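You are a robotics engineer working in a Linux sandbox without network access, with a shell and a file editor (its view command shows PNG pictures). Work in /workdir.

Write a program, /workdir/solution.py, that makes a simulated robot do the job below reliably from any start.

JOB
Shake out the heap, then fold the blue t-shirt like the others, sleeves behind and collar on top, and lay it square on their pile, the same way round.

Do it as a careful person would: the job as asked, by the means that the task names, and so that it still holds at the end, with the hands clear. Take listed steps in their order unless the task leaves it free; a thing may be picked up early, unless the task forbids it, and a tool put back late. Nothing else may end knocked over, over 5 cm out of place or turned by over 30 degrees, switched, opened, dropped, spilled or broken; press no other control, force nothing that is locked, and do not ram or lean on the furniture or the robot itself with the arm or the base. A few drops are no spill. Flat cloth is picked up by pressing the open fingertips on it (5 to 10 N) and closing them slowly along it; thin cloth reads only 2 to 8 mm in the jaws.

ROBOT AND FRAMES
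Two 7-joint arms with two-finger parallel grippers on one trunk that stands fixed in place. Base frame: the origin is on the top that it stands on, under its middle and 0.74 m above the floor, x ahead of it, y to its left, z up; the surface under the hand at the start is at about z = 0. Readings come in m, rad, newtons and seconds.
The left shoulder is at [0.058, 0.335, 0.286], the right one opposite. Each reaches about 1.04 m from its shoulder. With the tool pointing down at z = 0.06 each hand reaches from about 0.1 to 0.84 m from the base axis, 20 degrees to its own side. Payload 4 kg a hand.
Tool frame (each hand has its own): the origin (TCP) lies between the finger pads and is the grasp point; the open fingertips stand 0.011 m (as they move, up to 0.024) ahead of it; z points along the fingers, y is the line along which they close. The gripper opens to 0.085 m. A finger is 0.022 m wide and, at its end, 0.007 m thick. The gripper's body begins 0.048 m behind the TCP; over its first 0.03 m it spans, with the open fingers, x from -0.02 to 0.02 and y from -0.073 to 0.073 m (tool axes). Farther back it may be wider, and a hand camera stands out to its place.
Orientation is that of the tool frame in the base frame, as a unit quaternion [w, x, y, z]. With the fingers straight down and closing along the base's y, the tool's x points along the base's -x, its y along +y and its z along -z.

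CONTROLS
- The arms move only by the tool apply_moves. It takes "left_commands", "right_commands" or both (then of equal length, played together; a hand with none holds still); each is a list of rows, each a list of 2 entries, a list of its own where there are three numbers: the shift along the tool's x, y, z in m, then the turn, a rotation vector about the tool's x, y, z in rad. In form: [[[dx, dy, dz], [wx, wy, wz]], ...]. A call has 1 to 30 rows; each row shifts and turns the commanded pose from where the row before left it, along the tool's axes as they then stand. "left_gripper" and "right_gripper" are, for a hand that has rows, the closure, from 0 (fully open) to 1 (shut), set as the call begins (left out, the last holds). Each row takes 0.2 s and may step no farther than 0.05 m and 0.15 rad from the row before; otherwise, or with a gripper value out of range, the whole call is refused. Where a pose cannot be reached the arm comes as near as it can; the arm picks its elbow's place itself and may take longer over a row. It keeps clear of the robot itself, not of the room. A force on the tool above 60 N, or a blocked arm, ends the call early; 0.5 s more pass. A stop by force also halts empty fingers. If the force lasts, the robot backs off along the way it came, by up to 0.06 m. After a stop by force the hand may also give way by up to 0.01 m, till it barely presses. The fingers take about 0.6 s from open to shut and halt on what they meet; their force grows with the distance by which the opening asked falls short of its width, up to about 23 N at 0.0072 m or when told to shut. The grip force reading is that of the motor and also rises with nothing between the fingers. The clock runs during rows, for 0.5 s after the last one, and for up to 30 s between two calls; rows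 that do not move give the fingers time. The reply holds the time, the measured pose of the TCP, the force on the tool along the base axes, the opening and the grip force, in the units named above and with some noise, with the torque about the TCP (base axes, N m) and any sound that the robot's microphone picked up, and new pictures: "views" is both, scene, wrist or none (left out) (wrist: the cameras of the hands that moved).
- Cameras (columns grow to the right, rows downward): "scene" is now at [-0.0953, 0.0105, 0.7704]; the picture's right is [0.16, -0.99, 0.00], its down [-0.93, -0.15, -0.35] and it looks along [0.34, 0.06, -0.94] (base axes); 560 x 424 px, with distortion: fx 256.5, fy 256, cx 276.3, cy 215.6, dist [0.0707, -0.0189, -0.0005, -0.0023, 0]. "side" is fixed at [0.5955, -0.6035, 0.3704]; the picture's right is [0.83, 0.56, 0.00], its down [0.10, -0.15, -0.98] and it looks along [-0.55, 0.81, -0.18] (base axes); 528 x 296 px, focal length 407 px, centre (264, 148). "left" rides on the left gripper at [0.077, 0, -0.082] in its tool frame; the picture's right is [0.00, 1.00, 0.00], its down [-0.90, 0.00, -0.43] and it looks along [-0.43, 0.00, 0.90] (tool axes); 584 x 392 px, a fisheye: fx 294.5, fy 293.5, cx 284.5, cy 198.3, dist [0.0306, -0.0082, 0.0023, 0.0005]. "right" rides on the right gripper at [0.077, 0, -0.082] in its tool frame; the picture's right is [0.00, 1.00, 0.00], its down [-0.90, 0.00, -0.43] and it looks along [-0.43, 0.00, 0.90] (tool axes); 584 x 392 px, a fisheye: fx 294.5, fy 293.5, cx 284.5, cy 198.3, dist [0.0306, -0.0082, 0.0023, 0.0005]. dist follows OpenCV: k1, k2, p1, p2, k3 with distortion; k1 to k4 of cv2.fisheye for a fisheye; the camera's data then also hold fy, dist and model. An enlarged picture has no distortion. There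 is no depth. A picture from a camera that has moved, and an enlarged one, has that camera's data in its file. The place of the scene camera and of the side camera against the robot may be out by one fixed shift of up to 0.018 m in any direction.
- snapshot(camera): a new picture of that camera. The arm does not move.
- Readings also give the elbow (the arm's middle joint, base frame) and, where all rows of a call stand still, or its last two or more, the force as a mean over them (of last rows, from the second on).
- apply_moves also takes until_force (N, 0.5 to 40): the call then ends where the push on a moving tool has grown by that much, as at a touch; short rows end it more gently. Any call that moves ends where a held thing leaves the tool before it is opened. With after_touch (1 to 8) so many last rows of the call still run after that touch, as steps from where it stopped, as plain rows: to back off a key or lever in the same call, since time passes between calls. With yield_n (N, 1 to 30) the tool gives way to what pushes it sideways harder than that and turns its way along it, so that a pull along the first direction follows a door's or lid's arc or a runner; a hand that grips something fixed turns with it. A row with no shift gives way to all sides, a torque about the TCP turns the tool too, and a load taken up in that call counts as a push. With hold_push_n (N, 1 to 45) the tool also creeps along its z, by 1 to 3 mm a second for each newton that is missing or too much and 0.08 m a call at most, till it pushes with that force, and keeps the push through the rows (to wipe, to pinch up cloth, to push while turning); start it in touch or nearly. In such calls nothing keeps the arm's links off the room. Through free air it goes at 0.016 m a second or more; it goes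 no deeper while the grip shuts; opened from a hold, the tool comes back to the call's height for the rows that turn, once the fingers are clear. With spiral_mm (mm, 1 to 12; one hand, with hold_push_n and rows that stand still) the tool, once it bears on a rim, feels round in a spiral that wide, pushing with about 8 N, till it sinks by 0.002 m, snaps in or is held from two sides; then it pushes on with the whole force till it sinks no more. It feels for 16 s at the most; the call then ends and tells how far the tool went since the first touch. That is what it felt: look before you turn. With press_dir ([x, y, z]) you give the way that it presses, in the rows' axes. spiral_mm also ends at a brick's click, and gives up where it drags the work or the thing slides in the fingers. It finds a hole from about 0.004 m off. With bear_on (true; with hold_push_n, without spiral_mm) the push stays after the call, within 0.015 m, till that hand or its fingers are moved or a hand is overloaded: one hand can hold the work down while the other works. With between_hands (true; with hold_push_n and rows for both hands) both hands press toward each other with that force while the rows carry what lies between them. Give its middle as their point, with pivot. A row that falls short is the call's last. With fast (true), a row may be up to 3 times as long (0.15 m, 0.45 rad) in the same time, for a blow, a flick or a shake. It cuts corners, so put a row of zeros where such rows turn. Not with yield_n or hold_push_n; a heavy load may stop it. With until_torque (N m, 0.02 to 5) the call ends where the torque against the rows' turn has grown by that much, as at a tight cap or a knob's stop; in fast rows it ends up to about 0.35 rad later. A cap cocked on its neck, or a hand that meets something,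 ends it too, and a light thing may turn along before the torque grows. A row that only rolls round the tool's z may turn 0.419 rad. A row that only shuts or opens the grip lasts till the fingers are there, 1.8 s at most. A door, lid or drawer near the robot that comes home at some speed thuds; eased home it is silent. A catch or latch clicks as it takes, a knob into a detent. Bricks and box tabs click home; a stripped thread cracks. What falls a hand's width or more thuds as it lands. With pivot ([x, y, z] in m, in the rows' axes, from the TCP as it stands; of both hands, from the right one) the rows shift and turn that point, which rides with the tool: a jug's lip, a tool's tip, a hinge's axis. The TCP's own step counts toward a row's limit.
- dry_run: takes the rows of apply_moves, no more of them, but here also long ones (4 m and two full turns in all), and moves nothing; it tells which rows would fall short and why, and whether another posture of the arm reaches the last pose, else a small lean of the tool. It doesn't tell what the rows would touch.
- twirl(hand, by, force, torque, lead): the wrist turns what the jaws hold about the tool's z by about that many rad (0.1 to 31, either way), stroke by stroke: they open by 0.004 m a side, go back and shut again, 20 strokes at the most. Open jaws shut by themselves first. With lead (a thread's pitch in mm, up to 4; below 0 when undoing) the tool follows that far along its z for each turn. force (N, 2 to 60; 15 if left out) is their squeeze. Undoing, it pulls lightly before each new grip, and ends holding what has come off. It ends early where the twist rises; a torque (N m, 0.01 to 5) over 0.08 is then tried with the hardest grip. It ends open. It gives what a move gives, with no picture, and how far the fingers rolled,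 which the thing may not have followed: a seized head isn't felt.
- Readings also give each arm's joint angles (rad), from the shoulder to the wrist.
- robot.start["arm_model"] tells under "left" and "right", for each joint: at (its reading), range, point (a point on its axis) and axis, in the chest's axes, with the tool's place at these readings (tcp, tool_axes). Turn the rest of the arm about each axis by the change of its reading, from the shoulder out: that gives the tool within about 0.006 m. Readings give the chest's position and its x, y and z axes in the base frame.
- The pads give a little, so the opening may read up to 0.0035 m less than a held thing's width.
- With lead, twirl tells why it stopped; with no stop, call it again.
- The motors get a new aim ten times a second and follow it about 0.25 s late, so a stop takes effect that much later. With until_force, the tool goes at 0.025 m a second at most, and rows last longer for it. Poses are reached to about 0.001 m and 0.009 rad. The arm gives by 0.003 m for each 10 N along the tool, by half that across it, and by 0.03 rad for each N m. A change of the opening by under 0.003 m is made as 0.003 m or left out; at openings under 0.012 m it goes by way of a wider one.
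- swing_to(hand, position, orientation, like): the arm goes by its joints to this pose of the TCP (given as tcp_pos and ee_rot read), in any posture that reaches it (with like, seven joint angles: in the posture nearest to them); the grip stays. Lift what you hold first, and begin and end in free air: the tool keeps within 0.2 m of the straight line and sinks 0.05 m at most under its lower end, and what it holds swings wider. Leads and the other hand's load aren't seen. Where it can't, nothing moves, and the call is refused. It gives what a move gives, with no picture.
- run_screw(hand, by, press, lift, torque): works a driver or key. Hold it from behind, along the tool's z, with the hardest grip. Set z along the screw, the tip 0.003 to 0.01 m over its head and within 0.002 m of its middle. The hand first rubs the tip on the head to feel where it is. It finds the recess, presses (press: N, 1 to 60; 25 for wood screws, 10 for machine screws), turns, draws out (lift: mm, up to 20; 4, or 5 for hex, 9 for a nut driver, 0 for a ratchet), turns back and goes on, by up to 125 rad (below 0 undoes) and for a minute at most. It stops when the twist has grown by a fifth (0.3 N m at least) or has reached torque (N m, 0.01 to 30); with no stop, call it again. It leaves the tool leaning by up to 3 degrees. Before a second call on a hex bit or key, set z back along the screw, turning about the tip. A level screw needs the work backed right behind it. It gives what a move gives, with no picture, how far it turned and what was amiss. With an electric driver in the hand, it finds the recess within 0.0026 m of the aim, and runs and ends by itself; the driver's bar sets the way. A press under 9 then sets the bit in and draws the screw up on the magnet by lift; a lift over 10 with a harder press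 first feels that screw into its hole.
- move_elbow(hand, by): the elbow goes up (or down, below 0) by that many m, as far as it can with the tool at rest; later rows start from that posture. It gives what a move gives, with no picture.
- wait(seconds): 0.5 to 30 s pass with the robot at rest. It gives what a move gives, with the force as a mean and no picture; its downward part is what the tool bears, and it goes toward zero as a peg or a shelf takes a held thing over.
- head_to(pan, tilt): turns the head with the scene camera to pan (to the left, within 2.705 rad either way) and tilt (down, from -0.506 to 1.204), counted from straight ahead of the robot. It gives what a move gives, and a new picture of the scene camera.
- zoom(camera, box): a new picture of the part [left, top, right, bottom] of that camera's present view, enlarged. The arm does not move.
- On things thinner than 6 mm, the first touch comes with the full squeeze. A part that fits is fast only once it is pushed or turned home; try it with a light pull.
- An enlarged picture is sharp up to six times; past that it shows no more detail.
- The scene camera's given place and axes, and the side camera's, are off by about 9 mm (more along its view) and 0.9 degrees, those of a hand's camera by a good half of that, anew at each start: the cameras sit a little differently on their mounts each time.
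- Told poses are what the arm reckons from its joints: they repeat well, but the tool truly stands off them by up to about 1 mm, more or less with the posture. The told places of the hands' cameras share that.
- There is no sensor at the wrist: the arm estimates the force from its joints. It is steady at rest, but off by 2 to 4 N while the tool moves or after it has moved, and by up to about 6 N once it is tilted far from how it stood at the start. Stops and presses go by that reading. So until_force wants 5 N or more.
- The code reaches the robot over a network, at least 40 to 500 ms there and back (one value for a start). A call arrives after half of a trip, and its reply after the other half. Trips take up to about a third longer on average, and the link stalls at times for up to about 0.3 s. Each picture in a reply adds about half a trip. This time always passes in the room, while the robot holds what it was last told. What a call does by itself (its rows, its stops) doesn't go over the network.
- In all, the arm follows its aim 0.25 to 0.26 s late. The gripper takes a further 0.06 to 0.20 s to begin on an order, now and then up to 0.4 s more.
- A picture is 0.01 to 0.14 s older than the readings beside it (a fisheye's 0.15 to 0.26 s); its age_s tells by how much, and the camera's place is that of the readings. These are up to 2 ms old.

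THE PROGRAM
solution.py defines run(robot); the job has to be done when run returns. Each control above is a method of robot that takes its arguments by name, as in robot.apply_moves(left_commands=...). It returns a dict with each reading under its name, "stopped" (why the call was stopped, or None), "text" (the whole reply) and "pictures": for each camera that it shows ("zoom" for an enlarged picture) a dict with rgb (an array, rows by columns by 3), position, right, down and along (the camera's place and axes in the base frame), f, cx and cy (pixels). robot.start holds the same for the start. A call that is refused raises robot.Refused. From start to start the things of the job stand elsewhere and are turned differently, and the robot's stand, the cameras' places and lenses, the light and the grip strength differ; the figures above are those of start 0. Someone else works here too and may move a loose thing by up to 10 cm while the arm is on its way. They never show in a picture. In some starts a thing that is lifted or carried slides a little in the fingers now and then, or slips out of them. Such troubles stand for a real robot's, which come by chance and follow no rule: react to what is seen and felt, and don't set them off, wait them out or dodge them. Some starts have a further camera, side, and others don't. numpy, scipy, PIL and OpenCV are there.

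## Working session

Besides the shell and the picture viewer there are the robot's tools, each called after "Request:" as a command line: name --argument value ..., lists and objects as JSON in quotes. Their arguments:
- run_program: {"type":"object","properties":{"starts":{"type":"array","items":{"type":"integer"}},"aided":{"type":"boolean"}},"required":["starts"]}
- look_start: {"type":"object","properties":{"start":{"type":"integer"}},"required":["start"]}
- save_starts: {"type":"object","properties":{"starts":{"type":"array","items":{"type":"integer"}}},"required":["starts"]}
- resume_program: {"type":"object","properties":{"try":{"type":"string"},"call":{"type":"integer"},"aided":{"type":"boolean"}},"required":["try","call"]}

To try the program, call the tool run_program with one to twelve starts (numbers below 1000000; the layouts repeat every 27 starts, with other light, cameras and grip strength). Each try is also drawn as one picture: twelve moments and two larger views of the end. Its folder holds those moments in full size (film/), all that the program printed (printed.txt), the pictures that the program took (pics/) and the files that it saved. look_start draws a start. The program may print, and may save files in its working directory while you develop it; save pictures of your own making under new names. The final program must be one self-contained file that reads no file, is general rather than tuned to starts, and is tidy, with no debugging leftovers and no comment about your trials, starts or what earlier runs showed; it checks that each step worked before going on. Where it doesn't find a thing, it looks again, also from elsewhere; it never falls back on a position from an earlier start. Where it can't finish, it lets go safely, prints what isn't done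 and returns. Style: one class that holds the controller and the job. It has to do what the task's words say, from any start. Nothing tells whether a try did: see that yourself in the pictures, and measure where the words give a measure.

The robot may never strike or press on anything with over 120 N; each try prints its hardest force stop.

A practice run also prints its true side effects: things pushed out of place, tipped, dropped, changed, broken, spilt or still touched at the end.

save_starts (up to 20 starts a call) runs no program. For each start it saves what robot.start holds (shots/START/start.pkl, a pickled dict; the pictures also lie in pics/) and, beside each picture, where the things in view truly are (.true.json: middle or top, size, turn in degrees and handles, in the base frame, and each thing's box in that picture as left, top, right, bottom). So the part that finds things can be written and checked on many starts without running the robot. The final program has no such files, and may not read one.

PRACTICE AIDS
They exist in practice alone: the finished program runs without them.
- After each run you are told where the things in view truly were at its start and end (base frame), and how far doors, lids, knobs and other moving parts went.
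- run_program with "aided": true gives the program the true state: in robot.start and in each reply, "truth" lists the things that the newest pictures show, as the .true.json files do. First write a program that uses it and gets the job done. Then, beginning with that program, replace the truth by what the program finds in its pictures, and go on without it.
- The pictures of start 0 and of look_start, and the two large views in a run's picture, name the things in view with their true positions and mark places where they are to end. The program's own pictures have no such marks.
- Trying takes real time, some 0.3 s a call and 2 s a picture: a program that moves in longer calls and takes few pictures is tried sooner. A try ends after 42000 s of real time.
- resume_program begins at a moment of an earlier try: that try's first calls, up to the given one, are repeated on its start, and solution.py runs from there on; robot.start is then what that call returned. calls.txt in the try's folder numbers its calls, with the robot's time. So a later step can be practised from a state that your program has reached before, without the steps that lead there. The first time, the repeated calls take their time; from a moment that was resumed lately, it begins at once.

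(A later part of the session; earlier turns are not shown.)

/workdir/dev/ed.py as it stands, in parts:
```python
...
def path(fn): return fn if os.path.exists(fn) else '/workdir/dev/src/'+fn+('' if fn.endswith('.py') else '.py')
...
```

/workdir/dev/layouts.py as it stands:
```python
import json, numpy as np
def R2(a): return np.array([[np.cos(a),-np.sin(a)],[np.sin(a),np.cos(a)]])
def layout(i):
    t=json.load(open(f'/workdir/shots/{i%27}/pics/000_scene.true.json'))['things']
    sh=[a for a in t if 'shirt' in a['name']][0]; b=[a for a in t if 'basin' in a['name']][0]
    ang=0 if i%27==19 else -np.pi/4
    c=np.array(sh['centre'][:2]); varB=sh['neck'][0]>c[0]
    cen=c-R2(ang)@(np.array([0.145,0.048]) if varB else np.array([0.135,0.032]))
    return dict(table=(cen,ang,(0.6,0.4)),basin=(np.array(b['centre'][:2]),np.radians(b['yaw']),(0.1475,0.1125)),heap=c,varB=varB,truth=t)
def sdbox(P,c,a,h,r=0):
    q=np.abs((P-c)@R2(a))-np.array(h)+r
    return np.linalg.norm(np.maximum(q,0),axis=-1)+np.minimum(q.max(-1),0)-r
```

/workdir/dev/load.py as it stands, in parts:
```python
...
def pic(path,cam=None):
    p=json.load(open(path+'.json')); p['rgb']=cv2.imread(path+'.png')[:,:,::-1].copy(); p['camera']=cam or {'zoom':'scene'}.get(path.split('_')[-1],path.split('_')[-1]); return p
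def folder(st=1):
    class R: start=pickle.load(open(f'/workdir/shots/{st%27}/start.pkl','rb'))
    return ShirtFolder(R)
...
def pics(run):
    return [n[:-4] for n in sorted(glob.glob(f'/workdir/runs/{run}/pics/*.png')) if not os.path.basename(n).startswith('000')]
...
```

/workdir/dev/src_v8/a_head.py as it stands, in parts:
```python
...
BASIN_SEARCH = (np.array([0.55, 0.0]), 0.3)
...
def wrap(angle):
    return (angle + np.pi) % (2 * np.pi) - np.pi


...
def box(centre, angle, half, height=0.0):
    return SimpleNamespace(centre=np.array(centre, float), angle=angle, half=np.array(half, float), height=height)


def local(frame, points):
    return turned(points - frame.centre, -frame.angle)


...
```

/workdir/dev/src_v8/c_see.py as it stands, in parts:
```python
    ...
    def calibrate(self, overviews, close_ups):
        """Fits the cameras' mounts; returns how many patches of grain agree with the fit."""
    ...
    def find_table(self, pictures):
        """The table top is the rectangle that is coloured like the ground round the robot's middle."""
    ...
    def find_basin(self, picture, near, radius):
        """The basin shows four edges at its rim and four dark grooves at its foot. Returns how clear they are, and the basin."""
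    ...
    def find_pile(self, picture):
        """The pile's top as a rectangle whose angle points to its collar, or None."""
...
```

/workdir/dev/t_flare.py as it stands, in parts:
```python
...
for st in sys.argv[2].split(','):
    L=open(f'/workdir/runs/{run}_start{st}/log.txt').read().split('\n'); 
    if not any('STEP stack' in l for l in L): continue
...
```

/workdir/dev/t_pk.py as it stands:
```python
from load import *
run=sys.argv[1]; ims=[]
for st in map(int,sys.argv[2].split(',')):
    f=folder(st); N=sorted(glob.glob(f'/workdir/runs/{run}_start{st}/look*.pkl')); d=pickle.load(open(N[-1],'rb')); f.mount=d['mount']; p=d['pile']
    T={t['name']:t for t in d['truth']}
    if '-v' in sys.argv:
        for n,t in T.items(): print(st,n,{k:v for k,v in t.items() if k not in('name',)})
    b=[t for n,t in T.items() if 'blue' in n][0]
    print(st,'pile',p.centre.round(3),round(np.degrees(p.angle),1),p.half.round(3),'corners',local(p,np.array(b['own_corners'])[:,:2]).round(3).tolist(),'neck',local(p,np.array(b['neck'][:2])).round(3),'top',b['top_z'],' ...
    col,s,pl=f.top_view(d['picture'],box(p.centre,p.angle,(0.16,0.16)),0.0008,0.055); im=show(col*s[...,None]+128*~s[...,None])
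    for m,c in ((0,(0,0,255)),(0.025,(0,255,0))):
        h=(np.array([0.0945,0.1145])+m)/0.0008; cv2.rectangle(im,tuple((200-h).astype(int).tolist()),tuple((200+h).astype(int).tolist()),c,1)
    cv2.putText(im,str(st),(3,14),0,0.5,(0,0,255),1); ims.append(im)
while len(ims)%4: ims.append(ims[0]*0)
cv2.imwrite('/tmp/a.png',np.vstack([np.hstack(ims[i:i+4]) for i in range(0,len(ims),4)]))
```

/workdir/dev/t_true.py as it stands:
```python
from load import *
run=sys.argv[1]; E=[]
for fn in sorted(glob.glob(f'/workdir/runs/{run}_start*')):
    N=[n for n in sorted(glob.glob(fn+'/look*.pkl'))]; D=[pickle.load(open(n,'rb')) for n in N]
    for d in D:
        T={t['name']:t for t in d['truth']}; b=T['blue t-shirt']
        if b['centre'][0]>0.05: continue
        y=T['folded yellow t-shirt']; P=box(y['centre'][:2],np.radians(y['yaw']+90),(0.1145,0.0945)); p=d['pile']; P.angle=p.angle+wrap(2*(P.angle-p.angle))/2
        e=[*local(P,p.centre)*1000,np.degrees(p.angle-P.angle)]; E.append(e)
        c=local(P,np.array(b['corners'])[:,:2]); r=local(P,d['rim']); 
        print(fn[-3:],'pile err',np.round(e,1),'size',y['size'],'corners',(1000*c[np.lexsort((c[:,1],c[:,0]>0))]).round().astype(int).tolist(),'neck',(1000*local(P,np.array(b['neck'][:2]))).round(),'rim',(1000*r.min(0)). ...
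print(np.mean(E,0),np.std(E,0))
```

```bash
cd /workdir/dev; export OMP_NUM_THREADS=1; cat load.py; python3 t_true.py 020; python3 - <<'E'
import pickle,glob
for n in sorted(glob.glob('/workdir/runs/020_start195/look*.pkl')):
    import sys; sys.path.insert(0,'/workdir/dev')
    d=pickle.load(open(n,'rb'))
    for t in d['truth']:
        if 'yellow' in t['name']: print(n[-10:],t['name'],t['centre'],t['yaw'],t['size'], d['pile'].centre.round(4), round(d['pile'].angle*57.3,1))
E
ls /workdir/runs/020_start195/ /workdir/runs/020_start195/pics | tail -50; cat /workdir/runs/020_start195/printed.txt
```

```text
import sys,time,pickle,json,os; sys.path.insert(0,'/workdir/dev')
PARTS=[n for n in ('a_head','b_motion','c_see','d_room','e_cloth','f_job') if os.path.exists('/workdir/dev/src/'+n+'.py')]
SRC=''.join(open('/workdir/dev/src/'+n+'.py').read() for n in PARTS)
exec(compile(SRC,'sol','exec'))
from layouts import layout
def pic(path,cam=None):
    p=json.load(open(path+'.json')); p['rgb']=cv2.imread(path+'.png')[:,:,::-1].copy(); p['camera']=cam or {'zoom':'scene'}.get(path.split('_')[-1],path.split('_')[-1]); return p
def folder(st=1):
    class R: start=pickle.load(open(f'/workdir/shots/{st%27}/start.pkl','rb'))
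    return ShirtFolder(R)
def show(im): return np.clip(np.transpose(im,(1,0,2))[::-1,::-1,::-1],0,255).astype(np.uint8).copy()
import glob,ast
def pics(run):
    return [n[:-4] for n in sorted(glob.glob(f'/workdir/runs/{run}/pics/*.png')) if not os.path.basename(n).startswith('000')]
def survey7(st):
    N=pics(f'007_start{st}'); Z=[n for n in N if n.endswith('zoom')]; S=[n for n in N if n.endswith('scene')]; W=[n for n in N if n.endswith(('left','right'))]
    before=lambda z: [s for s in S if s<z][-1]
    PT=[ast.literal_eval(l[3:]) for l in open(f'/workdir/runs/007_start{st}/log.txt') if l.startswith('PT')][-1]
    B=[ast.literal_eval(l[2:]) for l in open(f'/workdir/runs/007_start{st}/log.txt') if l.startswith('B ')]
    return SimpleNamespace(front=pic(before(Z[0])),zf=pic(Z[0]),back=pic(before(Z[1])),zb=pic(Z[1]),wr=[pic(w) for w in W[:4]],aside=pic(before(Z[2])),za=pic(Z[2]),hover=[pic(W[4]),pic(W[-1])],pw=pic(W[5]),PT=PT,Ba=B[3])
189 pile err [-1.5 -2.9  0. ] size [0.189, 0.229, 0.021] corners [[-107, -91], [-108, 82], [86, -110], [86, 91]] neck [101.  -5.] rim [-116. -120.] [108. 101.] top 0.074
191 pile err [-4.1 -1.7 -0.5] size [0.189, 0.229, 0.021] corners [[-114, -91], [-106, 87], [93, -93], [87, 90]] neck [94. -7.] rim [-117. -103.] [102.  98.] top 0.082
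192 pile err [-0.8 -3.  -0.5] size [0.189, 0.229, 0.021] corners [[-111, -93], [-104, 89], [84, -108], [92, 84]] neck [ 97. -12.] rim [-116. -109.] [107.  89.] top 0.083
193 pile err [ 1.8 -3.7 -0.5] size [0.189, 0.229, 0.021] corners [[-104, -90], [-96, 80], [95, -107], [75, 105]] neck [103. -10.] rim [-105. -111.] [113.  97.] top 0.084
194 pile err [ 3.3 -2.3  0. ] size [0.189, 0.229, 0.021] corners [[-115, -88], [-99, 85], [93, -103], [102, 72]] neck [101. -16.] rim [-114. -103.] [114.  87.] top 0.083
195 pile err [  1.5 -18.5   1. ] size [0.189, 0.229, 0.021] corners [[-130, -98], [-104, 71], [85, -111], [93, 64]] neck [ 95. -34.] rim [-127. -136.] [110.  55.] top 0.081
197 pile err [-5.4 -1.  -0. ] size [0.189, 0.229, 0.021] corners [[-108, -91], [-113, 80], [90, -92], [77, 106]] neck [92. -3.] rim [-120.  -98.] [100. 112.] top 0.077
198 pile err [-2.   0.6  1. ] size [0.189, 0.229, 0.021] corners [[-105, -91], [-105, 88], [95, -89], [83, 94]] neck [97. -2.] rim [-121.  -92.] [109.  98.] top 0.082
199 pile err [-3.2 -4.8 -0.5] size [0.189, 0.229, 0.021] corners [[-112, -92], [-105, 87], [92, -102], [87, 89]] neck [ 95. -17.] rim [-115. -108.] [107.  92.] top 0.083
201 pile err [-4.9 -1.3 -1. ] size [0.189, 0.229, 0.021] corners [[-110, -80], [-100, 92], [82, -103], [83, 103]] neck [101.   2.] rim [-115. -103.] [111. 108.] top 0.078
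210 pile err [-5.6 -2.2 -0.5] size [0.189, 0.229, 0.021] corners [[-117, -83], [-108, 85], [77, -113], [88, 82]] neck [ 97. -11.] rim [-122. -113.] [104. 102.] top 0.082
[-1.90175776 -3.70645747 -0.13636364] [2.94393915 4.86934133 0.60643928]
look02.pkl folded yellow t-shirt [-0.25, 0.172, 0.031] -49.0 [0.189, 0.229, 0.021] [-0.2366  0.1591] 42.0
look03.pkl folded yellow t-shirt [-0.25, 0.172, 0.031] -49.0 [0.189, 0.229, 0.021] [-0.2366  0.1591] 42.0
look04.pkl folded yellow t-shirt [-0.25, 0.172, 0.031] -49.0 [0.189, 0.229, 0.021] [-0.2366  0.1591] 42.0
look05.pkl folded yellow t-shirt [-0.25, 0.172, 0.031] -49.0 [0.189, 0.229, 0.021] [-0.2366  0.1591] 42.0
look06.pkl folded yellow t-shirt [-0.25, 0.172, 0.031] -49.0 [0.189, 0.229, 0.021] [-0.2367  0.159 ] 42.0
155_right.json
155_right.png
155_scene.json
155_scene.png
156_scene.json
156_scene.png
157_scene.json
157_scene.png
158_left.json
158_left.png
158_right.json
158_right.png
158_scene.json
158_scene.png
159_left.json
159_left.png
159_right.json
159_right.png
159_scene.json
159_scene.png
160_left.json
160_left.png
160_right.json
160_right.png
160_scene.json
160_scene.png
161_left.json
161_left.png
161_right.json
161_right.png
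164_scene.json
164_scene.png
165_scene.json
165_scene.png
166_scene.json
166_scene.png
167_scene.json
167_scene.png
168_zoom.json
168_zoom.png
169_scene.json
169_scene.png
170_scene.json
170_scene.png
174_right.json
174_right.png
175_scene.json
175_scene.png
184_scene.json
184_scene.png
{'TOES': (1, 1, 0.7, 0.3, 0, 0), 'TOE_IN': 0.3} ['basin', '0.19/99/0.00/99', 'ends', '0.65/16/1.35/3', 'hem', '0.99/2/0.99/2', 'tuck', '0.77/2/1.01/7', 'tuck', '0.55/2/1.04/5', '[0.444 0.174]', 'stack', 'on pile True [-0.13  -0.118] [0.108 0.075] look 6', 'basin', 'basin']
real 8459 clock 428.8
```

```bash
cd /workdir/runs/020_start195; awk '/STEP stack/{p=1} p' log.txt | cut -c1-260 | head -120
```

```text
  STEP stack
117 head_to[] turn_head<locate_pile<stack clock 303.7 real 15/5770 
118 snapshot[] picture<turn_head<locate_pile clock None real 3/5773 
119 zoom[] enlarged<locate_pile<stack clock None real 4/5777 
120 head_to[] turn_head<stack<attempt clock 307.3 real 15/5792 
121 snapshot[] picture<turn_head<stack clock None real 4/5796 
  PLAN cost 87 strain 19.5 handicap 0 stacking_plan of 6 4.9s clear {'rlean': '53@18', 'smooth': 17}
  DENSE stacking_plan -0.003 5 20
122 swing_to[] swing<set_out<pinch clock 319.3 real 49/5849 
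     l tip [0.3305, 0.5396, 0.2299] yaw/lean [1.55, 0.01, -0.13] F [1.5, 0.3, -1.7] gap 0.0205 0.1 [0.1, 0.1, 0.7, 2.0, 0.1, 1.0, 2.2]
123 swing_to[] swing<set_out<pinch clock 330.2 real 43/5892 
     r tip [0.3305, -0.5399, 0.2295] yaw/lean [4.99, 0.05, 0.05] F [-0.6, 0.3, -0.6] gap 0.02 0.0 [-0.5, 0.2, 0.1, 1.9, 0.1, 1.1, 2.4]
124 apply_moves[19] follow<follow<set_out clock 335.5 real 24/5916 
     l tip [0.2147, -0.1493, 0.1883] yaw/lean [-0.21, -0.03, 0.05] F [1.4, 1.3, -1.0] gap 0.0605 0.1 [1.2, 0.5, -0.1, 1.5, 0.1, 1.1, 2.0]
     r tip [0.4412, -0.2375, 0.1904] yaw/lean [5.97, 0.18, -0.02] F [-1.3, -0.2, -1.9] gap 0.06 0.0 [-0.0, 0.4, -0.3, 1.6, 0.1, 1.2, 2.5]
125 apply_moves[6] follow<follow<pinch clock 337.6 real 10/5926 
     l tip [0.2778, -0.2265, 0.1524] yaw/lean [0.48, -0.08, 0.09] F [-1.8, 2.2, -2.2] gap 0.0605 0.1 [1.3, 0.7, 0.1, 1.3, -0.1, 1.1, 1.5]
     r tip [0.3806, -0.161, 0.1517] yaw/lean [6.78, 0.25, 0.2] F [-0.5, 0.0, 0.0] gap 0.06 0.1 [0.2, 0.6, -0.5, 1.7, 0.3, 1.3, 2.8]
126 apply_moves[3] follow<follow<pinch clock 339.8 real 10/5936 
     l tip [0.2779, -0.2271, 0.0418] yaw/lean [0.57, 0.01, 0.0] F [0.8, 0.0, -1.0] gap 0.0605 0.1 [1.2, 0.9, 0.1, 1.2, -0.1, 1.0, 1.4]
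     r tip [0.3797, -0.1617, 0.0422] yaw/lean [6.81, 0.25, 0.15] F [0.5, -0.4, 0.7] gap 0.06 0.1 [0.2, 0.8, -0.5, 1.8, 0.4, 1.0, 2.8]
127 apply_moves[2] follow<follow<pinch clock 341.8 real 50/5987 
     l tip [0.2771, -0.2277, 0.0037] yaw/lean [0.58, -0.0, 0.0] F [-0.7, -0.2, -0.9] gap 0.0605 0.0 [1.3, 1.0, 0.1, 1.3, -0.1, 0.9, 1.4]
     r tip [0.38, -0.161, 0.0047] yaw/lean [6.85, 0.25, 0.16] F [-0.5, -0.4, 0.6] gap 0.06 0.0 [0.2, 0.8, -0.5, 1.8, 0.4, 0.9, 2.8]
128 apply_moves[3] pinch<stack<attempt clock 343.1 real 63/6050 
     l tip [0.2771, -0.229, -0.0014] yaw/lean [0.58, -0.0, 0.0] F [-1.0, 1.6, 7.1] gap 0.0607 1.8 [1.3, 1.0, 0.1, 1.3, -0.1, 0.9, 1.4]
     r tip [0.3791, -0.1613, 0.0019] yaw/lean [6.85, 0.24, 0.15] F [0.9, -0.9, 6.2] gap 0.0605 0.9 [0.2, 0.8, -0.5, 1.8, 0.4, 0.9, 2.8]
     T ([[0.41, -0.39, 0.002], [0.465, -0.35, 0.003], [0.329, -0.055, 0.001], [0.193, -0.126, 0.001]], [0.213, -0.009, 0.006], 0.51, 0.024)
129 apply_moves[4] pinch<stack<attempt clock 345.4 real 143/6193 
     l tip [0.2616, -0.2069, 0.0042] yaw/lean [0.58, -0.01, 0.01] F [-0.6, 0.6, 12.0] gap 0.008 19.5 [1.3, 0.9, 0.1, 1.4, -0.1, 0.8, 1.4]
     r tip [0.3643, -0.1363, 0.0065] yaw/lean [6.85, 0.24, 0.16] F [0.7, -2.6, 13.3] gap 0.0071 27.6 [0.3, 0.8, -0.5, 1.8, 0.4, 0.9, 2.7]
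     T ([[0.376, -0.351, 0.002], [0.445, -0.295, 0.003], [0.327, -0.05, 0.001], [0.192, -0.128, 0.001]], [0.21, -0.01, 0.002], 0.46, 0.035)
130 apply_moves[7] follow<follow<stack clock 348.3 real 182/6375 
     l tip [0.214, -0.124, 0.1386] yaw/lean [0.57, -0.18, -0.09] F [0.5, 0.8, -2.0] gap 0.0069 24.5 [1.5, 0.6, 0.2, 1.6, 0.1, 1.0, 1.2]
     r tip [0.314, -0.0632, 0.1411] yaw/lean [6.86, 0.44, 0.19] F [0.4, -0.3, 0.2] gap 0.0069 26.3 [0.3, 0.8, -0.7, 1.5, 0.2, 1.4, 2.7]
     T ([[0.269, -0.194, 0.002], [0.335, -0.152, 0.002], [0.29, -0.103, 0.012], [0.265, -0.117, 0.012]], [0.209, -0.001, 0.002], 0.25, 0.17)
131 apply_moves[6] follow<follow<stack clock 350.6 real 136/6511 
     l tip [0.1824, -0.0751, 0.2629] yaw/lean [0.55, -0.3, -0.06] F [1.3, 0.7, -2.7] gap 0.0069 24.5 [1.7, 0.3, 0.3, 1.6, 0.2, 1.3, 1.1]
     r tip [0.2809, -0.0136, 0.2652] yaw/lean [6.83, 0.53, 0.2] F [0.4, -0.7, -2.4] gap 0.0069 26.3 [0.4, 0.7, -0.7, 1.2, 0.1, 1.8, 2.6]
     T ([[0.221, -0.083, 0.085], [0.257, -0.059, 0.089], [0.247, -0.053, 0.138], [0.225, -0.069, 0.138]], [0.201, 0.01, 0.083], 0.1, 0.294)
  MISS 0.007 drift 0.04 {'left': [1.8, 0.3, 0.3, 1.6, 0.2, 1.3, 1.1], 'right': [0.4, 0.7, -0.7, 1.2, 0.1, 1.9, 2.6]}
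132 apply_moves[8] follow<follow<stack clock 353.3 real 152/6663 
     l tip [0.1287, 0.0877, 0.2705] yaw/lean [-0.12, -0.31, -0.06] F [0.8, 0.0, -3.1] gap 0.0069 25.0 [1.8, -0.1, 0.1, 2.0, 0.3, 1.3, 1.5]
     r tip [0.2467, 0.0688, 0.2698] yaw/lean [6.13, 0.56, -0.11] F [0.8, 0.3, -1.3] gap 0.0069 25.8 [0.5, 0.6, -0.6, 1.3, -0.2, 1.5, 2.1]
     T ([[0.162, 0.084, 0.091], [0.209, 0.067, 0.092], [0.197, 0.07, 0.139], [0.169, 0.073, 0.143]], [0.198, 0.152, 0.094], 0.1, 0.301)
133 apply_moves[8] follow<follow<stack clock 356.8 real 204/6866 
     l tip [0.0028, 0.1786, 0.2704] yaw/lean [-0.43, -0.33, -0.03] F [-0.2, 0.6, -2.1] gap 0.0069 24.2 [2.1, -0.1, -0.3, 2.1, 0.2, 1.4, 1.2]
     r tip [0.1105, 0.1304, 0.2693] yaw/lean [5.84, 0.54, -0.18] F [1.1, -0.1, -0.7] gap 0.0069 26.0 [0.7, 0.5, -0.6, 1.5, -0.4, 1.2, 1.6]
     T ([[0.016, 0.155, 0.088], [0.071, 0.127, 0.092], [0.059, 0.134, 0.14], [0.029, 0.144, 0.144]], [0.072, 0.206, 0.087], 0.1, 0.301)
134 apply_moves[8] follow<follow<stack clock 359.6 real 163/7029 
     l tip [-0.1949, 0.2682, 0.271] yaw/lean [-0.86, -0.31, 0.09] F [-0.4, 0.4, -2.2] gap 0.0069 24.2 [2.5, 0.2, -0.6, 1.8, 0.2, 1.5, 0.8]
     r tip [-0.1157, 0.1796, 0.2704] yaw/lean [5.5, 0.49, -0.33] F [-0.1, -0.7, -0.1] gap 0.0064 25.3 [1.2, 0.4, -0.6, 1.8, -0.4, 0.7, 0.9]
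     T ([[-0.19, 0.243, 0.088], [-0.149, 0.189, 0.093], [-0.161, 0.2, 0.141], [-0.184, 0.224, 0.144]], [-0.121, 0.263, 0.087], 0.1, 0.301)
135 head_to[] turn_head<follow<stack clock 362.6 real 146/7175 
     T ([[-0.188, 0.244, 0.088], [-0.15, 0.189, 0.092], [-0.16, 0.202, 0.14], [-0.183, 0.225, 0.144]], [-0.12, 0.265, 0.087], 0.1, 0.301)
136 snapshot[] picture<turn_head<follow clock None real 22/7198 
     T ([[-0.186, 0.246, 0.088], [-0.149, 0.19, 0.092], [-0.16, 0.202, 0.14], [-0.182, 0.226, 0.143]], [-0.118, 0.267, 0.088], 0.1, 0.301)
137 apply_moves[3] follow<follow<stack clock 364.5 real 93/7291 
     l tip [-0.1997, 0.2726, 0.236] yaw/lean [-0.84, -0.47, -0.04] F [0.2, 0.2, -2.2] gap 0.0069 24.0 [2.5, 0.4, -0.6, 1.7, 0.2, 1.6, 0.8]
     r tip [-0.1199, 0.1841, 0.2368] yaw/lean [5.44, 0.43, -0.38] F [-0.2, 0.4, -1.1] gap 0.0064 25.5 [1.3, 0.4, -0.5, 1.8, -0.4, 0.5, 0.9]
     T ([[-0.189, 0.251, 0.052], [-0.15, 0.198, 0.058], [-0.162, 0.208, 0.106], [-0.184, 0.231, 0.108]], [-0.12, 0.273, 0.055], 0.1, 0.265)
138 apply_moves[10] follow<follow<stack clock 367.6 real 194/7485 
     l tip [-0.3115, 0.1758, 0.1185] yaw/lean [-0.83, -0.35, -0.21] F [2.4, 1.5, -0.2] gap 0.0064 24.8 [2.4, 0.8, -0.5, 1.4, 0.3, 1.4, 1.0]
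     r tip [-0.2277, 0.084, 0.119] yaw/lean [5.45, 0.58, 0.03] F [-1.5, 1.1, -0.1] gap 0.0064 24.9 [1.4, 0.7, -0.5, 1.9, -0.5, 0.6, 0.8]
     T ([[-0.201, 0.247, 0.05], [-0.167, 0.152, 0.046], [-0.207, 0.165, 0.058], [-0.231, 0.192, 0.046]], [-0.148, 0.24, 0.032], 0.22, 0.145)
139 apply_moves[4] follow<follow<stack clock 369.6 real 252/7737 
     l tip [-0.3451, 0.1477, 0.0592] yaw/lean [-0.83, -0.27, -0.26] F [2.3, 1.5, -1.7] gap 0.0069 23.9 [2.4, 0.9, -0.5, 1.4, 0.3, 1.3, 1.1]
     r tip [-0.2597, 0.0515, 0.0585] yaw/lean [5.47, 0.56, 0.18] F [1.6, 0.0, 3.5] gap 0.0064 25.0 [1.5, 0.8, -0.5, 1.8, -0.4, 0.6, 0.7]
     T ([[-0.205, 0.246, 0.051], [-0.169, 0.143, 0.05], [-0.209, 0.16, 0.057], [-0.233, 0.189, 0.046]], [-0.158, 0.22, 0.043], 0.26, 0.083)
140 apply_moves[4] follow<follow<let_go clock 371.9 real 265/8002 
     l tip [-0.3658, 0.1312, 0.0708] yaw/lean [-0.83, -0.26, -0.25] F [1.3, 2.1, -1.6] gap 0.0297 0.0 [2.4, 0.9, -0.5, 1.3, 0.3, 1.4, 1.1]
     r tip [-0.2798, 0.0379, 0.07] yaw/lean [5.46, 0.6, 0.22] F [0.4, -1.3, -0.2] gap 0.0304 0.0 [1.5, 0.8, -0.5, 1.8, -0.5, 0.7, 0.7]
     T ([[-0.204, 0.244, 0.05], [-0.167, 0.14, 0.05], [-0.209, 0.157, 0.056], [-0.233, 0.188, 0.046]], [-0.156, 0.209, 0.043], 0.27, 0.081)
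141 apply_moves[30] follow<follow<withdraw clock 379.2 real 152/8154 
     l tip [0.1833, -0.0741, 0.2446] yaw/lean [0.56, -0.28, -0.09] F [1.3, 1.0, -2.7] gap 0.0297 0.1 [1.7, 0.3, 0.3, 1.6, 0.2, 1.2, 1.1]
     r tip [0.2827, -0.0119, 0.2443] yaw/lean [6.84, 0.54, 0.21] F [0.0, 1.0, -0.9] gap 0.0304 0.1 [0.4, 0.8, -0.7, 1.2, 0.1, 1.8, 2.6]
142 apply_moves[30] follow<follow<withdraw clock 386.1 real 39/8193 
     l tip [0.3285, 0.5431, 0.2284] yaw/lean [1.55, 0.01, -0.13] F [1.4, 1.2, -2.3] gap 0.0297 0.0 [0.2, 0.1, 0.8, 2.0, 0.0, 1.0, 2.2]
     r tip [0.331, -0.5398, 0.231] yaw/lean [4.99, 0.05, 0.05] F [-0.8, 1.2, -1.1] gap 0.0304 0.0 [-0.7, 0.2, -0.1, 1.9, 0.1, 1.1, 2.4]
143 head_to[] turn_head<look<look clock 388.7 real 16/8209 
144 snapshot[] picture<turn_head<look clock None real 4/8213 
  LOOK none
145 head_to[] turn_head<look<look clock 391.9 real 17/8230 
146 snapshot[] picture<turn_head<look clock None real 4/8234 
147 zoom[] enlarged<look<look clock None real 4/8238 
  LOOK 6 share 0.29 emblem [-0.26131936  0.11254594] {'name': 'blue t-shirt', 'centre': [-0.253, 0.141, 0.056], 'corners': [[-0.113, 0.144, 0.04], [-0.222, 0.281, 0.058], [-0.375, 0.158, 0.058], [-0.284, 0.013, 0.052]], 'top_z': 0.081, 'own_corners': [[-0.204,
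  ONPILE 6
148 head_to[] turn_head<restore_basin<work clock 395.7 real 16/8254 
149 snapshot[] picture<turn_head<restore_basin clock None real 3/8258 
  PLAN cost 5 strain 0.1 handicap 0 basin_plan of 7 0.3s clear {'smooth': 5}
  DENSE basin_plan 0.474 7 10
  STEP slide_basin
150 swing_to[] swing<set_out<slide_basin clock 402.8 real 28/8286 
     r tip [0.3307, -0.5402, 0.2299] yaw/lean [3.07, -0.01, -0.11] F [0.5, -0.2, 0.1] gap 0.0304 0.2 [-1.0, 0.2, -0.3, 1.8, -0.0, 1.2, 0.6]
151 apply_moves[9] follow<follow<set_out clock 406.2 real 17/8304 
     r tip [0.1378, -0.7759, 0.2699] yaw/lean [2.37, -0.01, 0.1] F [-0.1, 0.7, -0.2] gap 0.0504 0.0 [-1.4, 0.3, -0.0, 1.6, 0.0, 1.2, 0.6]
152 wait[] slide_basin<attempt<attempt clock 407.5 real 7/8310 
153 snapshot[] picture<slide_basin<attempt clock None real 4/8314 
  BASIN right 0.12 0.0691 [ 0.177 -0.741] 135 ([0.177, -0.743, 0.043], -45.0)
154 apply_moves[4] follow<follow<slide_basin clock 409.6 real 10/8324 
     r tip [0.101, -0.8129, 0.1351] yaw/lean [2.36, -0.01, -0.01] F [0.3, 2.2, 0.6] gap 0.0504 0.1 [-1.5, 0.6, -0.0, 1.6, 0.0, 1.0, 0.7]
  BASIN scene 0.12 0.0468 [ 0.176 -0.733] 136 ([0.177, -0.743, 0.043], -45.0)
155 apply_moves[4] follow<follow<slide_basin clock 411.4 real 10/8335 
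     r tip [0.0995, -0.8139, 0.0613] yaw/lean [2.36, 0.0, 0.0] F [-0.6, 1.5, -1.0] gap 0.0504 0.0 [-1.5, 0.7, -0.0, 1.7, 0.0, 0.8, 0.7]
156 apply_moves[1] slide_basin<attempt<attempt clock 413.8 real 16/8351 
     r tip [0.0998, -0.8146, 0.0615] yaw/lean [2.36, 0.0, 0.0] F [0.2, 0.6, 0.6] gap 0.0039 27.1 [-1.5, 0.7, -0.0, 1.7, 0.0, 0.8, 0.7]
157 apply_moves[8] follow<follow<slide_basin clock 416.3 real 20/8371 
     r tip [0.2292, -0.6839, 0.0608] yaw/lean [2.35, 0.0, 0.0] F [-2.9, -1.5, 0.8] gap 0.0039 26.8 [-1.1, 0.5, 0.0, 2.0, -0.0, 0.6, 0.3]
158 apply_moves[8] follow<follow<slide_basin clock 418.6 real 21/8391 
     r tip [0.3594, -0.5528, 0.0607] yaw/lean [2.36, 0.0, 0.0] F [-1.8, -2.8, 0.3] gap 0.0039 26.4 [-0.6, 0.5, 0.0, 2.1, -0.0, 0.6, -0.1]
159 apply_moves[8] follow<follow<slide_basin clock 421.7 real 25/8416 
     r tip [0.4897, -0.4246, 0.0623] yaw/lean [2.35, 0.0, -0.0] F [-0.6, 0.6, -1.4] gap 0.0039 26.6 [-0.2, 0.6, 0.0, 1.8, -0.0, 0.7, -0.5]
160 apply_moves[4] follow<follow<slide_basin clock 424.1 real 17/8434 
     r tip [0.45, -0.3408, 0.0606] yaw/lean [2.55, -0.0, 0.0] F [0.0, -0.2, 0.2] gap 0.0039 26.5 [-0.0, 0.5, -0.0, 2.0, 0.0, 0.6, -0.6]
161 apply_moves[6] follow<follow<slide_basin clock 426.3 real 11/8444 
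     r tip [0.4295, -0.3733, 0.1509] yaw/lean [2.44, 0.0, -0.0] F [1.1, 2.4, -1.9] gap 0.0347 0.0 [-0.1, 0.3, 0.0, 2.0, -0.0, 0.9, -0.6]
162 apply_moves[5] follow<follow<slide_basin clock 428.8 real 11/8456 
     r tip [0.3298, -0.5394, 0.2293] yaw/lean [1.95, -0.0, 0.07] F [0.5, 0.3, 1.2] gap 0.0347 0.1 [-0.4, 0.1, 0.3, 1.9, 0.0, 1.1, -0.6]
163 snapshot[] picture<restore_basin<work clock None real 3/8459 
  STEP check_basin
```

```bash
cd /workdir/dev; export OMP_NUM_THREADS=1; ls /workdir/runs/020_start195/pics | grep png | tr '\n' ' '; cat sheet.py; cat > /tmp/p195.py <<'E'
import sys; sys.path.insert(0,'/workdir/dev')
from load import *
st=195
f=folder(st); d=pickle.load(open(f'/workdir/runs/020_start{st}/look05.pkl','rb')); f.mount=d['mount']; f.table=d['table']
print({k:v.round(4) for k,v in f.mount.items()})
print([t for t in d['truth'] if 'blue' not in t['name']])
N=pics(f'020_start{st}'); Z=[n for n in N if n.endswith('zoom')]
print(Z)
E
python3 /tmp/p195.py
```

```text
000_left.png 000_right.png 000_scene.png 000_side.png 006_scene.png 007_scene.png 008_scene.png 009_scene.png 010_zoom.png 011_scene.png 012_scene.png 013_zoom.png 021_left.png 022_right.png 026_left.png 027_right.png 030_scene.png 031_scene.png 036_right.png 038_scene.png 049_scene.png 050_zoom.png 057_left.png 058_right.png 061_scene.png 067_scene.png 078_scene.png 079_zoom.png 080_left.png 080_right.png 080_scene.png 081_left.png 081_right.png 081_scene.png 082_left.png 082_right.png 082_scene.png 085_scene.png 086_zoom.png 091_scene.png 100_scene.png 101_zoom.png 102_left.png 102_right.png 102_scene.png 103_left.png 103_right.png 103_scene.png 104_left.png 104_right.png 104_scene.png 105_left.png 105_right.png 105_scene.png 108_scene.png 109_zoom.png 113_scene.png 118_left.png 118_right.png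 118_scene.png 119_left.png 119_right.png 119_scene.png 120_left.png 120_right.png 122_scene.png 123_zoom.png 127_scene.png 131_left.png 131_right.png 131_scene.png 132_left.png 132_right.png 132_scene.png 133_left.png 133_right.png 135_scene.png 136_zoom.png 137_scene.png 138_scene.png 139_zoom.png 140_scene.png 141_scene.png 147_scene.png 151_left.png 151_right.png 151_scene.png 152_left.png 152_right.png 152_scene.png 153_left.png 153_right.png 153_scene.png 154_left.png 154_right.png 154_scene.png 155_left.png 155_right.png 155_scene.png 156_scene.png 157_scene.png 158_left.png 158_right.png 158_scene.png 159_left.png 159_right.png 159_scene.png 160_left.png 160_right.png 160_scene.png 161_left.png 161_right.png 164_scene.png 165_scene.png 166_scene.png 167_scene.png 168_zoom.png 169_scene.png 170_scene.png 174_right.png 175_scene.png 184_scene.png import sys,cv2,numpy as np,glob
def sheet(paths,out='/tmp/a.png',cols=3,w=520):
    ims=[]
    for p in paths:
        im=cv2.imread(p); im=cv2.resize(im,(w,int(w*0.72)),interpolation=cv2.INTER_AREA); cv2.putText(im,p.split('/')[-3][-7:]+'/'+p.split('/')[-1][:-4],(3,14),0,0.5,(0,0,255),1); ims.append(im)
    while len(ims)%cols: ims.append(ims[0]*0)
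    cv2.imwrite(out,np.vstack([np.hstack(ims[i:i+cols]) for i in range(0,len(ims),cols)]))
if __name__=='__main__':
    run=sys.argv[1]; sheet([f'/workdir/runs/{run}/pics/{n}.png' for n in sys.argv[2].split(',')],cols=int(sys.argv[3]) if len(sys.argv)>3 else 3,w=int(sys.argv[4]) if len(sys.argv)>4 else 520)
{'scene': array([-0.0029,  0.0082,  0.0098,  0.0006, -0.0015,  0.01  ,  0.0112,
       -0.001 , -0.0142]), 'left': array([-0.0031,  0.0061, -0.    ,  0.0009,  0.0039, -0.004 , -0.    ,
       -0.    ,  0.    ]), 'right': array([ 0.0021, -0.0057,  0.0034, -0.0006,  0.0026, -0.0049,  0.    ,
        0.    ,  0.    ])}
[{'name': 'folded yellow t-shirt', 'centre': [-0.25, 0.172, 0.031], 'size': [0.189, 0.229, 0.021], 'yaw': -49.0, 'tilt': 0, 'foot_top_z': [0.021, 0.042]}, {'name': 'folded white t-shirt', 'centre': [-0.247, 0.171, 0.01], 'size': [0.189, 0.229, 0.021], 'yaw': -50.0, 'tilt': 0, 'foot_top_z': [-0.002, 0.022]}, {'name': 'washing basin', 'centre': [0.177, -0.743, 0.043], 'size': [0.295, 0.225, 0.085], 'yaw': -45.0, 'tilt': 0, 'foot_top_z': [0.0, 0.085]}]
['/workdir/runs/020_start195/pics/010_zoom', '/workdir/runs/020_start195/pics/013_zoom', '/workdir/runs/020_start195/pics/050_zoom', '/workdir/runs/020_start195/pics/079_zoom', '/workdir/runs/020_start195/pics/086_zoom', '/workdir/runs/020_start195/pics/101_zoom', '/workdir/runs/020_start195/pics/109_zoom', '/workdir/runs/020_start195/pics/123_zoom', '/workdir/runs/020_start195/pics/136_zoom', '/workdir/runs/020_start195/pics/139_zoom', '/workdir/runs/020_start195/pics/168_zoom']
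```

```bash
cd /workdir/dev; python3 sheet.py 020_start195 138_scene,139_zoom,167_scene,168_zoom 2 700
```

```text
(no output)
```

View /tmp/a.png

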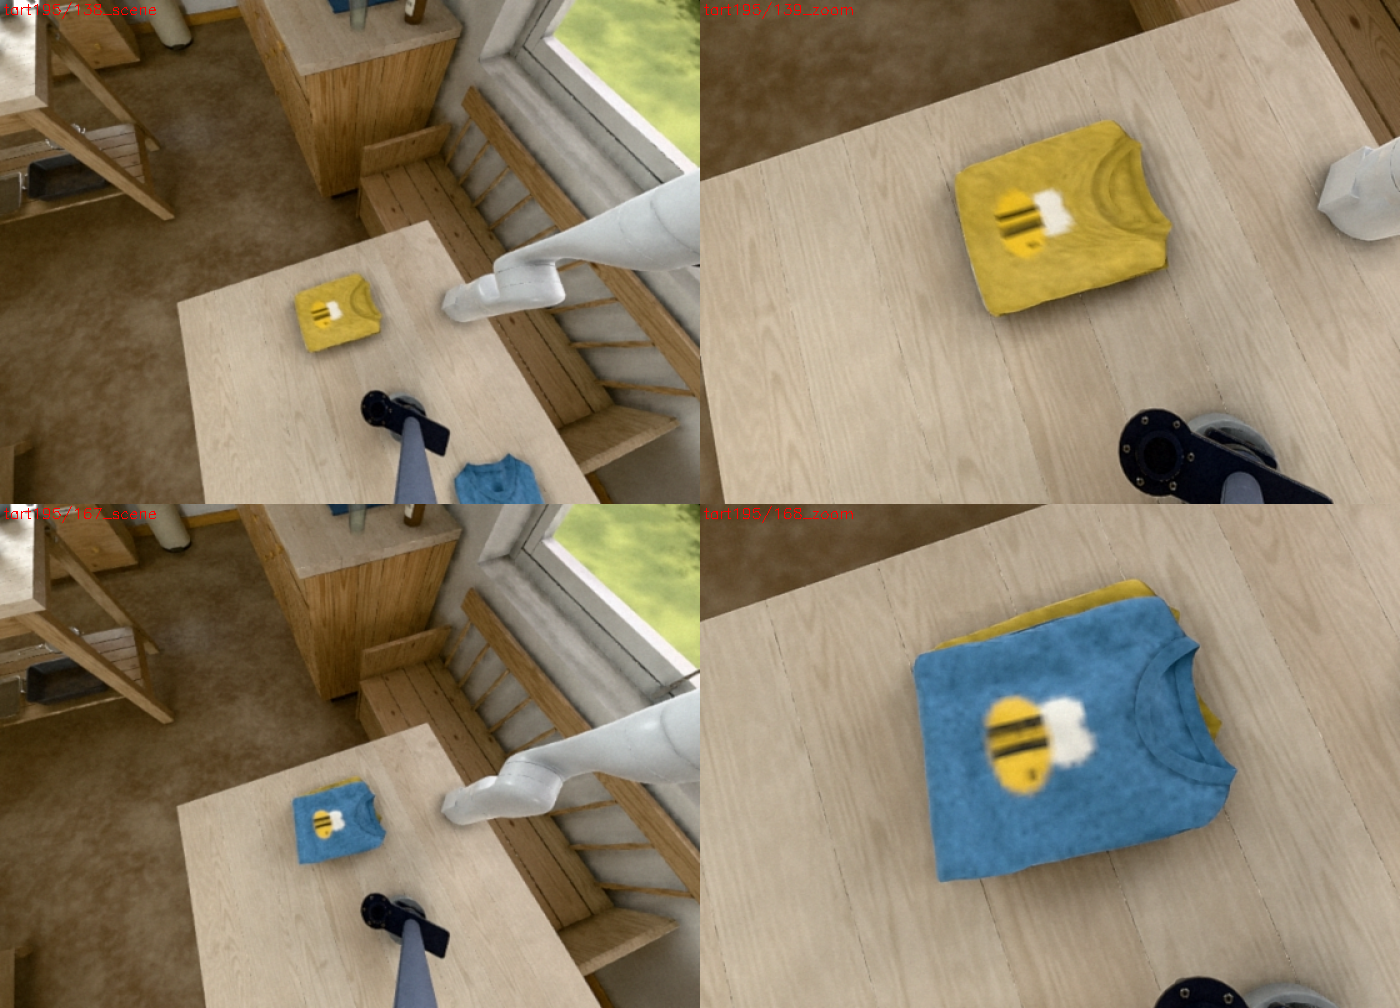

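```bash
cd /workdir/dev; export OMP_NUM_THREADS=1; cat > t_cal3.py <<'E'
from load import *
def run_one(run,st,verbose=True):
    f=folder(st); N=pics(f'{run}_start{st}'); L=sorted(glob.glob(f'/workdir/runs/{run}_start{st}/look*.pkl'))
    D=[pickle.load(open(n,'rb')) for n in L]; T={t['name']:t for d in D[::-1] for t in d['truth']}
    Z=[n for n in N if n.endswith('zoom')]; S=[n for n in N if n.endswith('scene')]; W=[n for n in N if n.endswith(('left','right'))]
    before=lambda z: [s for s in S if s<z][-1]
    behind,ahead=pic(Z[0]),pic(Z[1]); ov=[pic(S[0]),pic(before(Z[0]))]
    f.table=f.find_table(ov); f.pile=f.find_pile(ov[1]); f.basin=f.find_basin(pic(before(Z[1])),*BASIN_SEARCH)[1]
    y=T['folded yellow t-shirt']; P=box(y['centre'][:2],np.radians(y['yaw']+90),(0.1145,0.0945)); P.angle=f.pile.angle+wrap(2*(P.angle-f.pile.angle))/2
    e0=local(P,f.find_pile(behind).centre)*1000
    m0=f.matches; cnt=[]
    def m(*a,**k):
        r=m0(*a,**k); cnt.append(len(r)); return r
    f.matches=m
    ag=f.calibrate([ahead,behind],[pic(w) for w in W[:4]])
    e1=local(P,f.find_pile(behind).centre)*1000
    print(run,st,'raw',e0.round(1),'cal',e1.round(1),'agree',ag,'pairs',cnt[15:],flush=True)
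    return f,ahead,behind,[pic(w) for w in W[:4]],P
if __name__=='__main__':
    for fn in sorted(glob.glob(f'/workdir/runs/{sys.argv[1]}_start*')):
        try: run_one(sys.argv[1],int(fn.split('start')[-1]))
        except Exception as e: print(fn,repr(e))
E
python3 t_cal3.py 020 & python3 t_cal3.py 016 > /tmp/o16; wait; cat /tmp/o16
```

```text
020 189 raw [13.6 -3.6] cal [-2.6 -2.8] agree 240 pairs [4, 6, 19, 28, 20, 35, 3, 6, 7, 8, 12, 16, 33, 18, 32]
020 191 raw [ 2.2 -4.3] cal [-3.6 -1.6] agree 249 pairs [7, 6, 30, 36, 24, 29, 7, 8, 9, 7, 7, 14, 32, 15, 22]
020 192 raw [-9.2 15.8] cal [-1.6 -3.5] agree 231 pairs [9, 22, 6, 12, 28, 3, 3, 0, 12, 15, 20, 23, 38, 18, 26]
020 193 raw [ 0.1 -5.8] cal [ 1.3 -4.7] agree 274 pairs [14, 21, 25, 24, 18, 29, 9, 4, 19, 17, 14, 21, 39, 18, 13]
020 194 raw [ 2.5 10.1] cal [ 2.4 -3. ] agree 315 pairs [8, 40, 10, 26, 41, 2, 4, 0, 11, 20, 35, 35, 39, 19, 33]
020 195 raw [-11.1  -8.9] cal [  1.6 -18.6] agree 193 pairs [0, 16, 1, 16, 18, 0, 0, 0, 0, 18, 30, 27, 23, 12, 32]
020 197 raw [-2.9 19.7] cal [-6.  -0.7] agree 266 pairs [16, 16, 15, 10, 15, 31, 9, 6, 14, 18, 18, 24, 43, 23, 23]
020 198 raw [-0.7  3.1] cal [-2.   0.6] agree 289 pairs [3, 37, 9, 21, 35, 3, 5, 0, 8, 17, 26, 32, 42, 24, 34]
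020 199 raw [-4.7 -0.6] cal [-4.  -5.5] agree 329 pairs [14, 29, 27, 36, 31, 33, 2, 5, 17, 14, 17, 26, 42, 16, 26]
020 201 raw [ 6.2 12.6] cal [-5.1 -0.5] agree 295 pairs [16, 25, 32, 26, 18, 24, 10, 3, 14, 22, 21, 20, 44, 23, 20]
/workdir/runs/020_start208 KeyError('folded yellow t-shirt')
020 210 raw [  6.9 -20.2] cal [-5.6 -2.2] agree 343 pairs [17, 26, 23, 29, 33, 41, 3, 4, 17, 15, 19, 28, 44, 24, 26]
016 162 raw [ 7.7 -0.3] cal [ 2.2 -3.3] agree 248 pairs [4, 8, 22, 38, 32, 30, 2, 6, 9, 9, 13, 10, 30, 16, 29]
016 163 raw [ 6.  10.2] cal [-8.2  0.3] agree 323 pairs [16, 23, 26, 39, 30, 41, 3, 5, 13, 11, 16, 13, 47, 21, 28]
016 165 raw [  3.1 -10.3] cal [-3.2 -4.7] agree 185 pairs [2, 21, 0, 9, 20, 3, 0, 0, 3, 14, 23, 25, 31, 11, 26]
016 166 raw [-1.6 -1.4] cal [-3.3 -0.9] agree 232 pairs [11, 20, 21, 24, 15, 19, 4, 3, 11, 11, 12, 7, 47, 20, 20]
016 167 raw [16.7  8.2] cal [ 0.4 -3.2] agree 273 pairs [4, 38, 8, 21, 38, 2, 2, 0, 9, 19, 25, 32, 38, 21, 30]
016 170 raw [ 1.7 -1.3] cal [-4.7 -2.9] agree 360 pairs [16, 28, 31, 39, 36, 42, 3, 6, 16, 15, 19, 21, 46, 21, 30]
016 173 raw [ -5.4 -13.6] cal [-0.2 -5.5] agree 244 pairs [5, 11, 22, 28, 29, 32, 2, 3, 6, 6, 11, 17, 27, 19, 30]
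016 174 raw [0.4 8.4] cal [-7.9 -2.2] agree 270 pairs [15, 24, 29, 33, 30, 31, 4, 3, 15, 10, 14, 11, 36, 14, 19]
016 178 raw [11.8 -0.9] cal [-2.2 -2.4] agree 248 pairs [11, 25, 3, 15, 25, 12, 2, 0, 13, 12, 22, 27, 35, 19, 34]
016 181 raw [-4.1 -4.8] cal [2.5 0.8] agree 302 pairs [0, 19, 36, 63, 47, 9, 0, 0, 0, 15, 14, 9, 43, 13, 35]
016 183 raw [-3.5 11.7] cal [-6.2 -2.6] agree 330 pairs [14, 18, 33, 33, 32, 43, 6, 4, 17, 12, 12, 18, 46, 22, 23]
016 184 raw [-21.9  12.1] cal [ 1.4 -1. ] agree 198 pairs [5, 12, 25, 23, 19, 12, 5, 0, 4, 11, 9, 11, 28, 17, 19]
```

```bash
cd /workdir/runs; ls 020_start199 020_start199/film; cd /workdir/dev; python3 t_pk.py 020 199,194,198,189,191,192,193,210
```

```text
020_start199:
calls.txt
film
film.png
log.txt
look01.pkl
look02.pkl
look03.pkl
look04.pkl
look05.pkl
look06.pkl
pics
printed.txt
self.pkl
solution.py

020_start199/film:
00_0s.png
01_28s.png
02_116s.png
03_155s.png
04_215s.png
05_269s.png
06_300s.png
07_314s.png
08_328s.png
09_350s.png
10_365s.png
11_381s.png
199 pile [-0.128  0.438] 43.5 [0.108 0.088] corners [[0.083, 0.037], [0.08, -0.031], [0.031, -0.012], [0.031, 0.021]] neck [ 0.098 -0.011] top 0.083 open 0.27
194 pile [-0.158  0.235] 29.0 [0.11  0.088] corners [[0.083, 0.034], [0.051, -0.026], [0.02, -0.018], [0.014, 0.007]] neck [ 0.098 -0.014] top 0.083 open 0.27
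198 pile [-0.126  0.168] 81.0 [0.11  0.087] corners [[0.082, 0.034], [0.086, -0.035], [0.027, -0.001], [0.028, -0.011]] neck [ 0.099 -0.005] top 0.082 open 0.28
189 pile [-0.159  0.425] 15.0 [0.11  0.088] corners [[0.077, 0.035], [0.082, -0.054], [0.064, -0.0], [0.024, -0.002]] neck [ 0.103 -0.002] top 0.074 open 0.3
191 pile [-0.11   0.442] 39.5 [0.11  0.088] corners [[0.083, 0.039], [0.068, -0.018], [0.025, -0.012], [0.014, 0.007]] neck [ 0.098 -0.005] top 0.082 open 0.28
192 pile [-0.164  0.238] 59.5 [0.109 0.087] corners [[0.084, 0.041], [0.067, -0.027], [0.01, -0.008], [0.006, 0.007]] neck [ 0.098 -0.008] top 0.083 open 0.28
193 pile [-0.099  0.446] 15.5 [0.109 0.087] corners [[0.093, 0.072], [0.084, -0.028], [0.039, -0.002], [0.017, 0.019]] neck [ 0.102 -0.005] top 0.084 open 0.28
210 pile [-0.098  0.457] 66.5 [0.11  0.087] corners [[0.08, 0.072], [0.07, -0.042], [0.046, -0.042], [0.028, 0.012]] neck [ 0.103 -0.008] top 0.082 open 0.29
```

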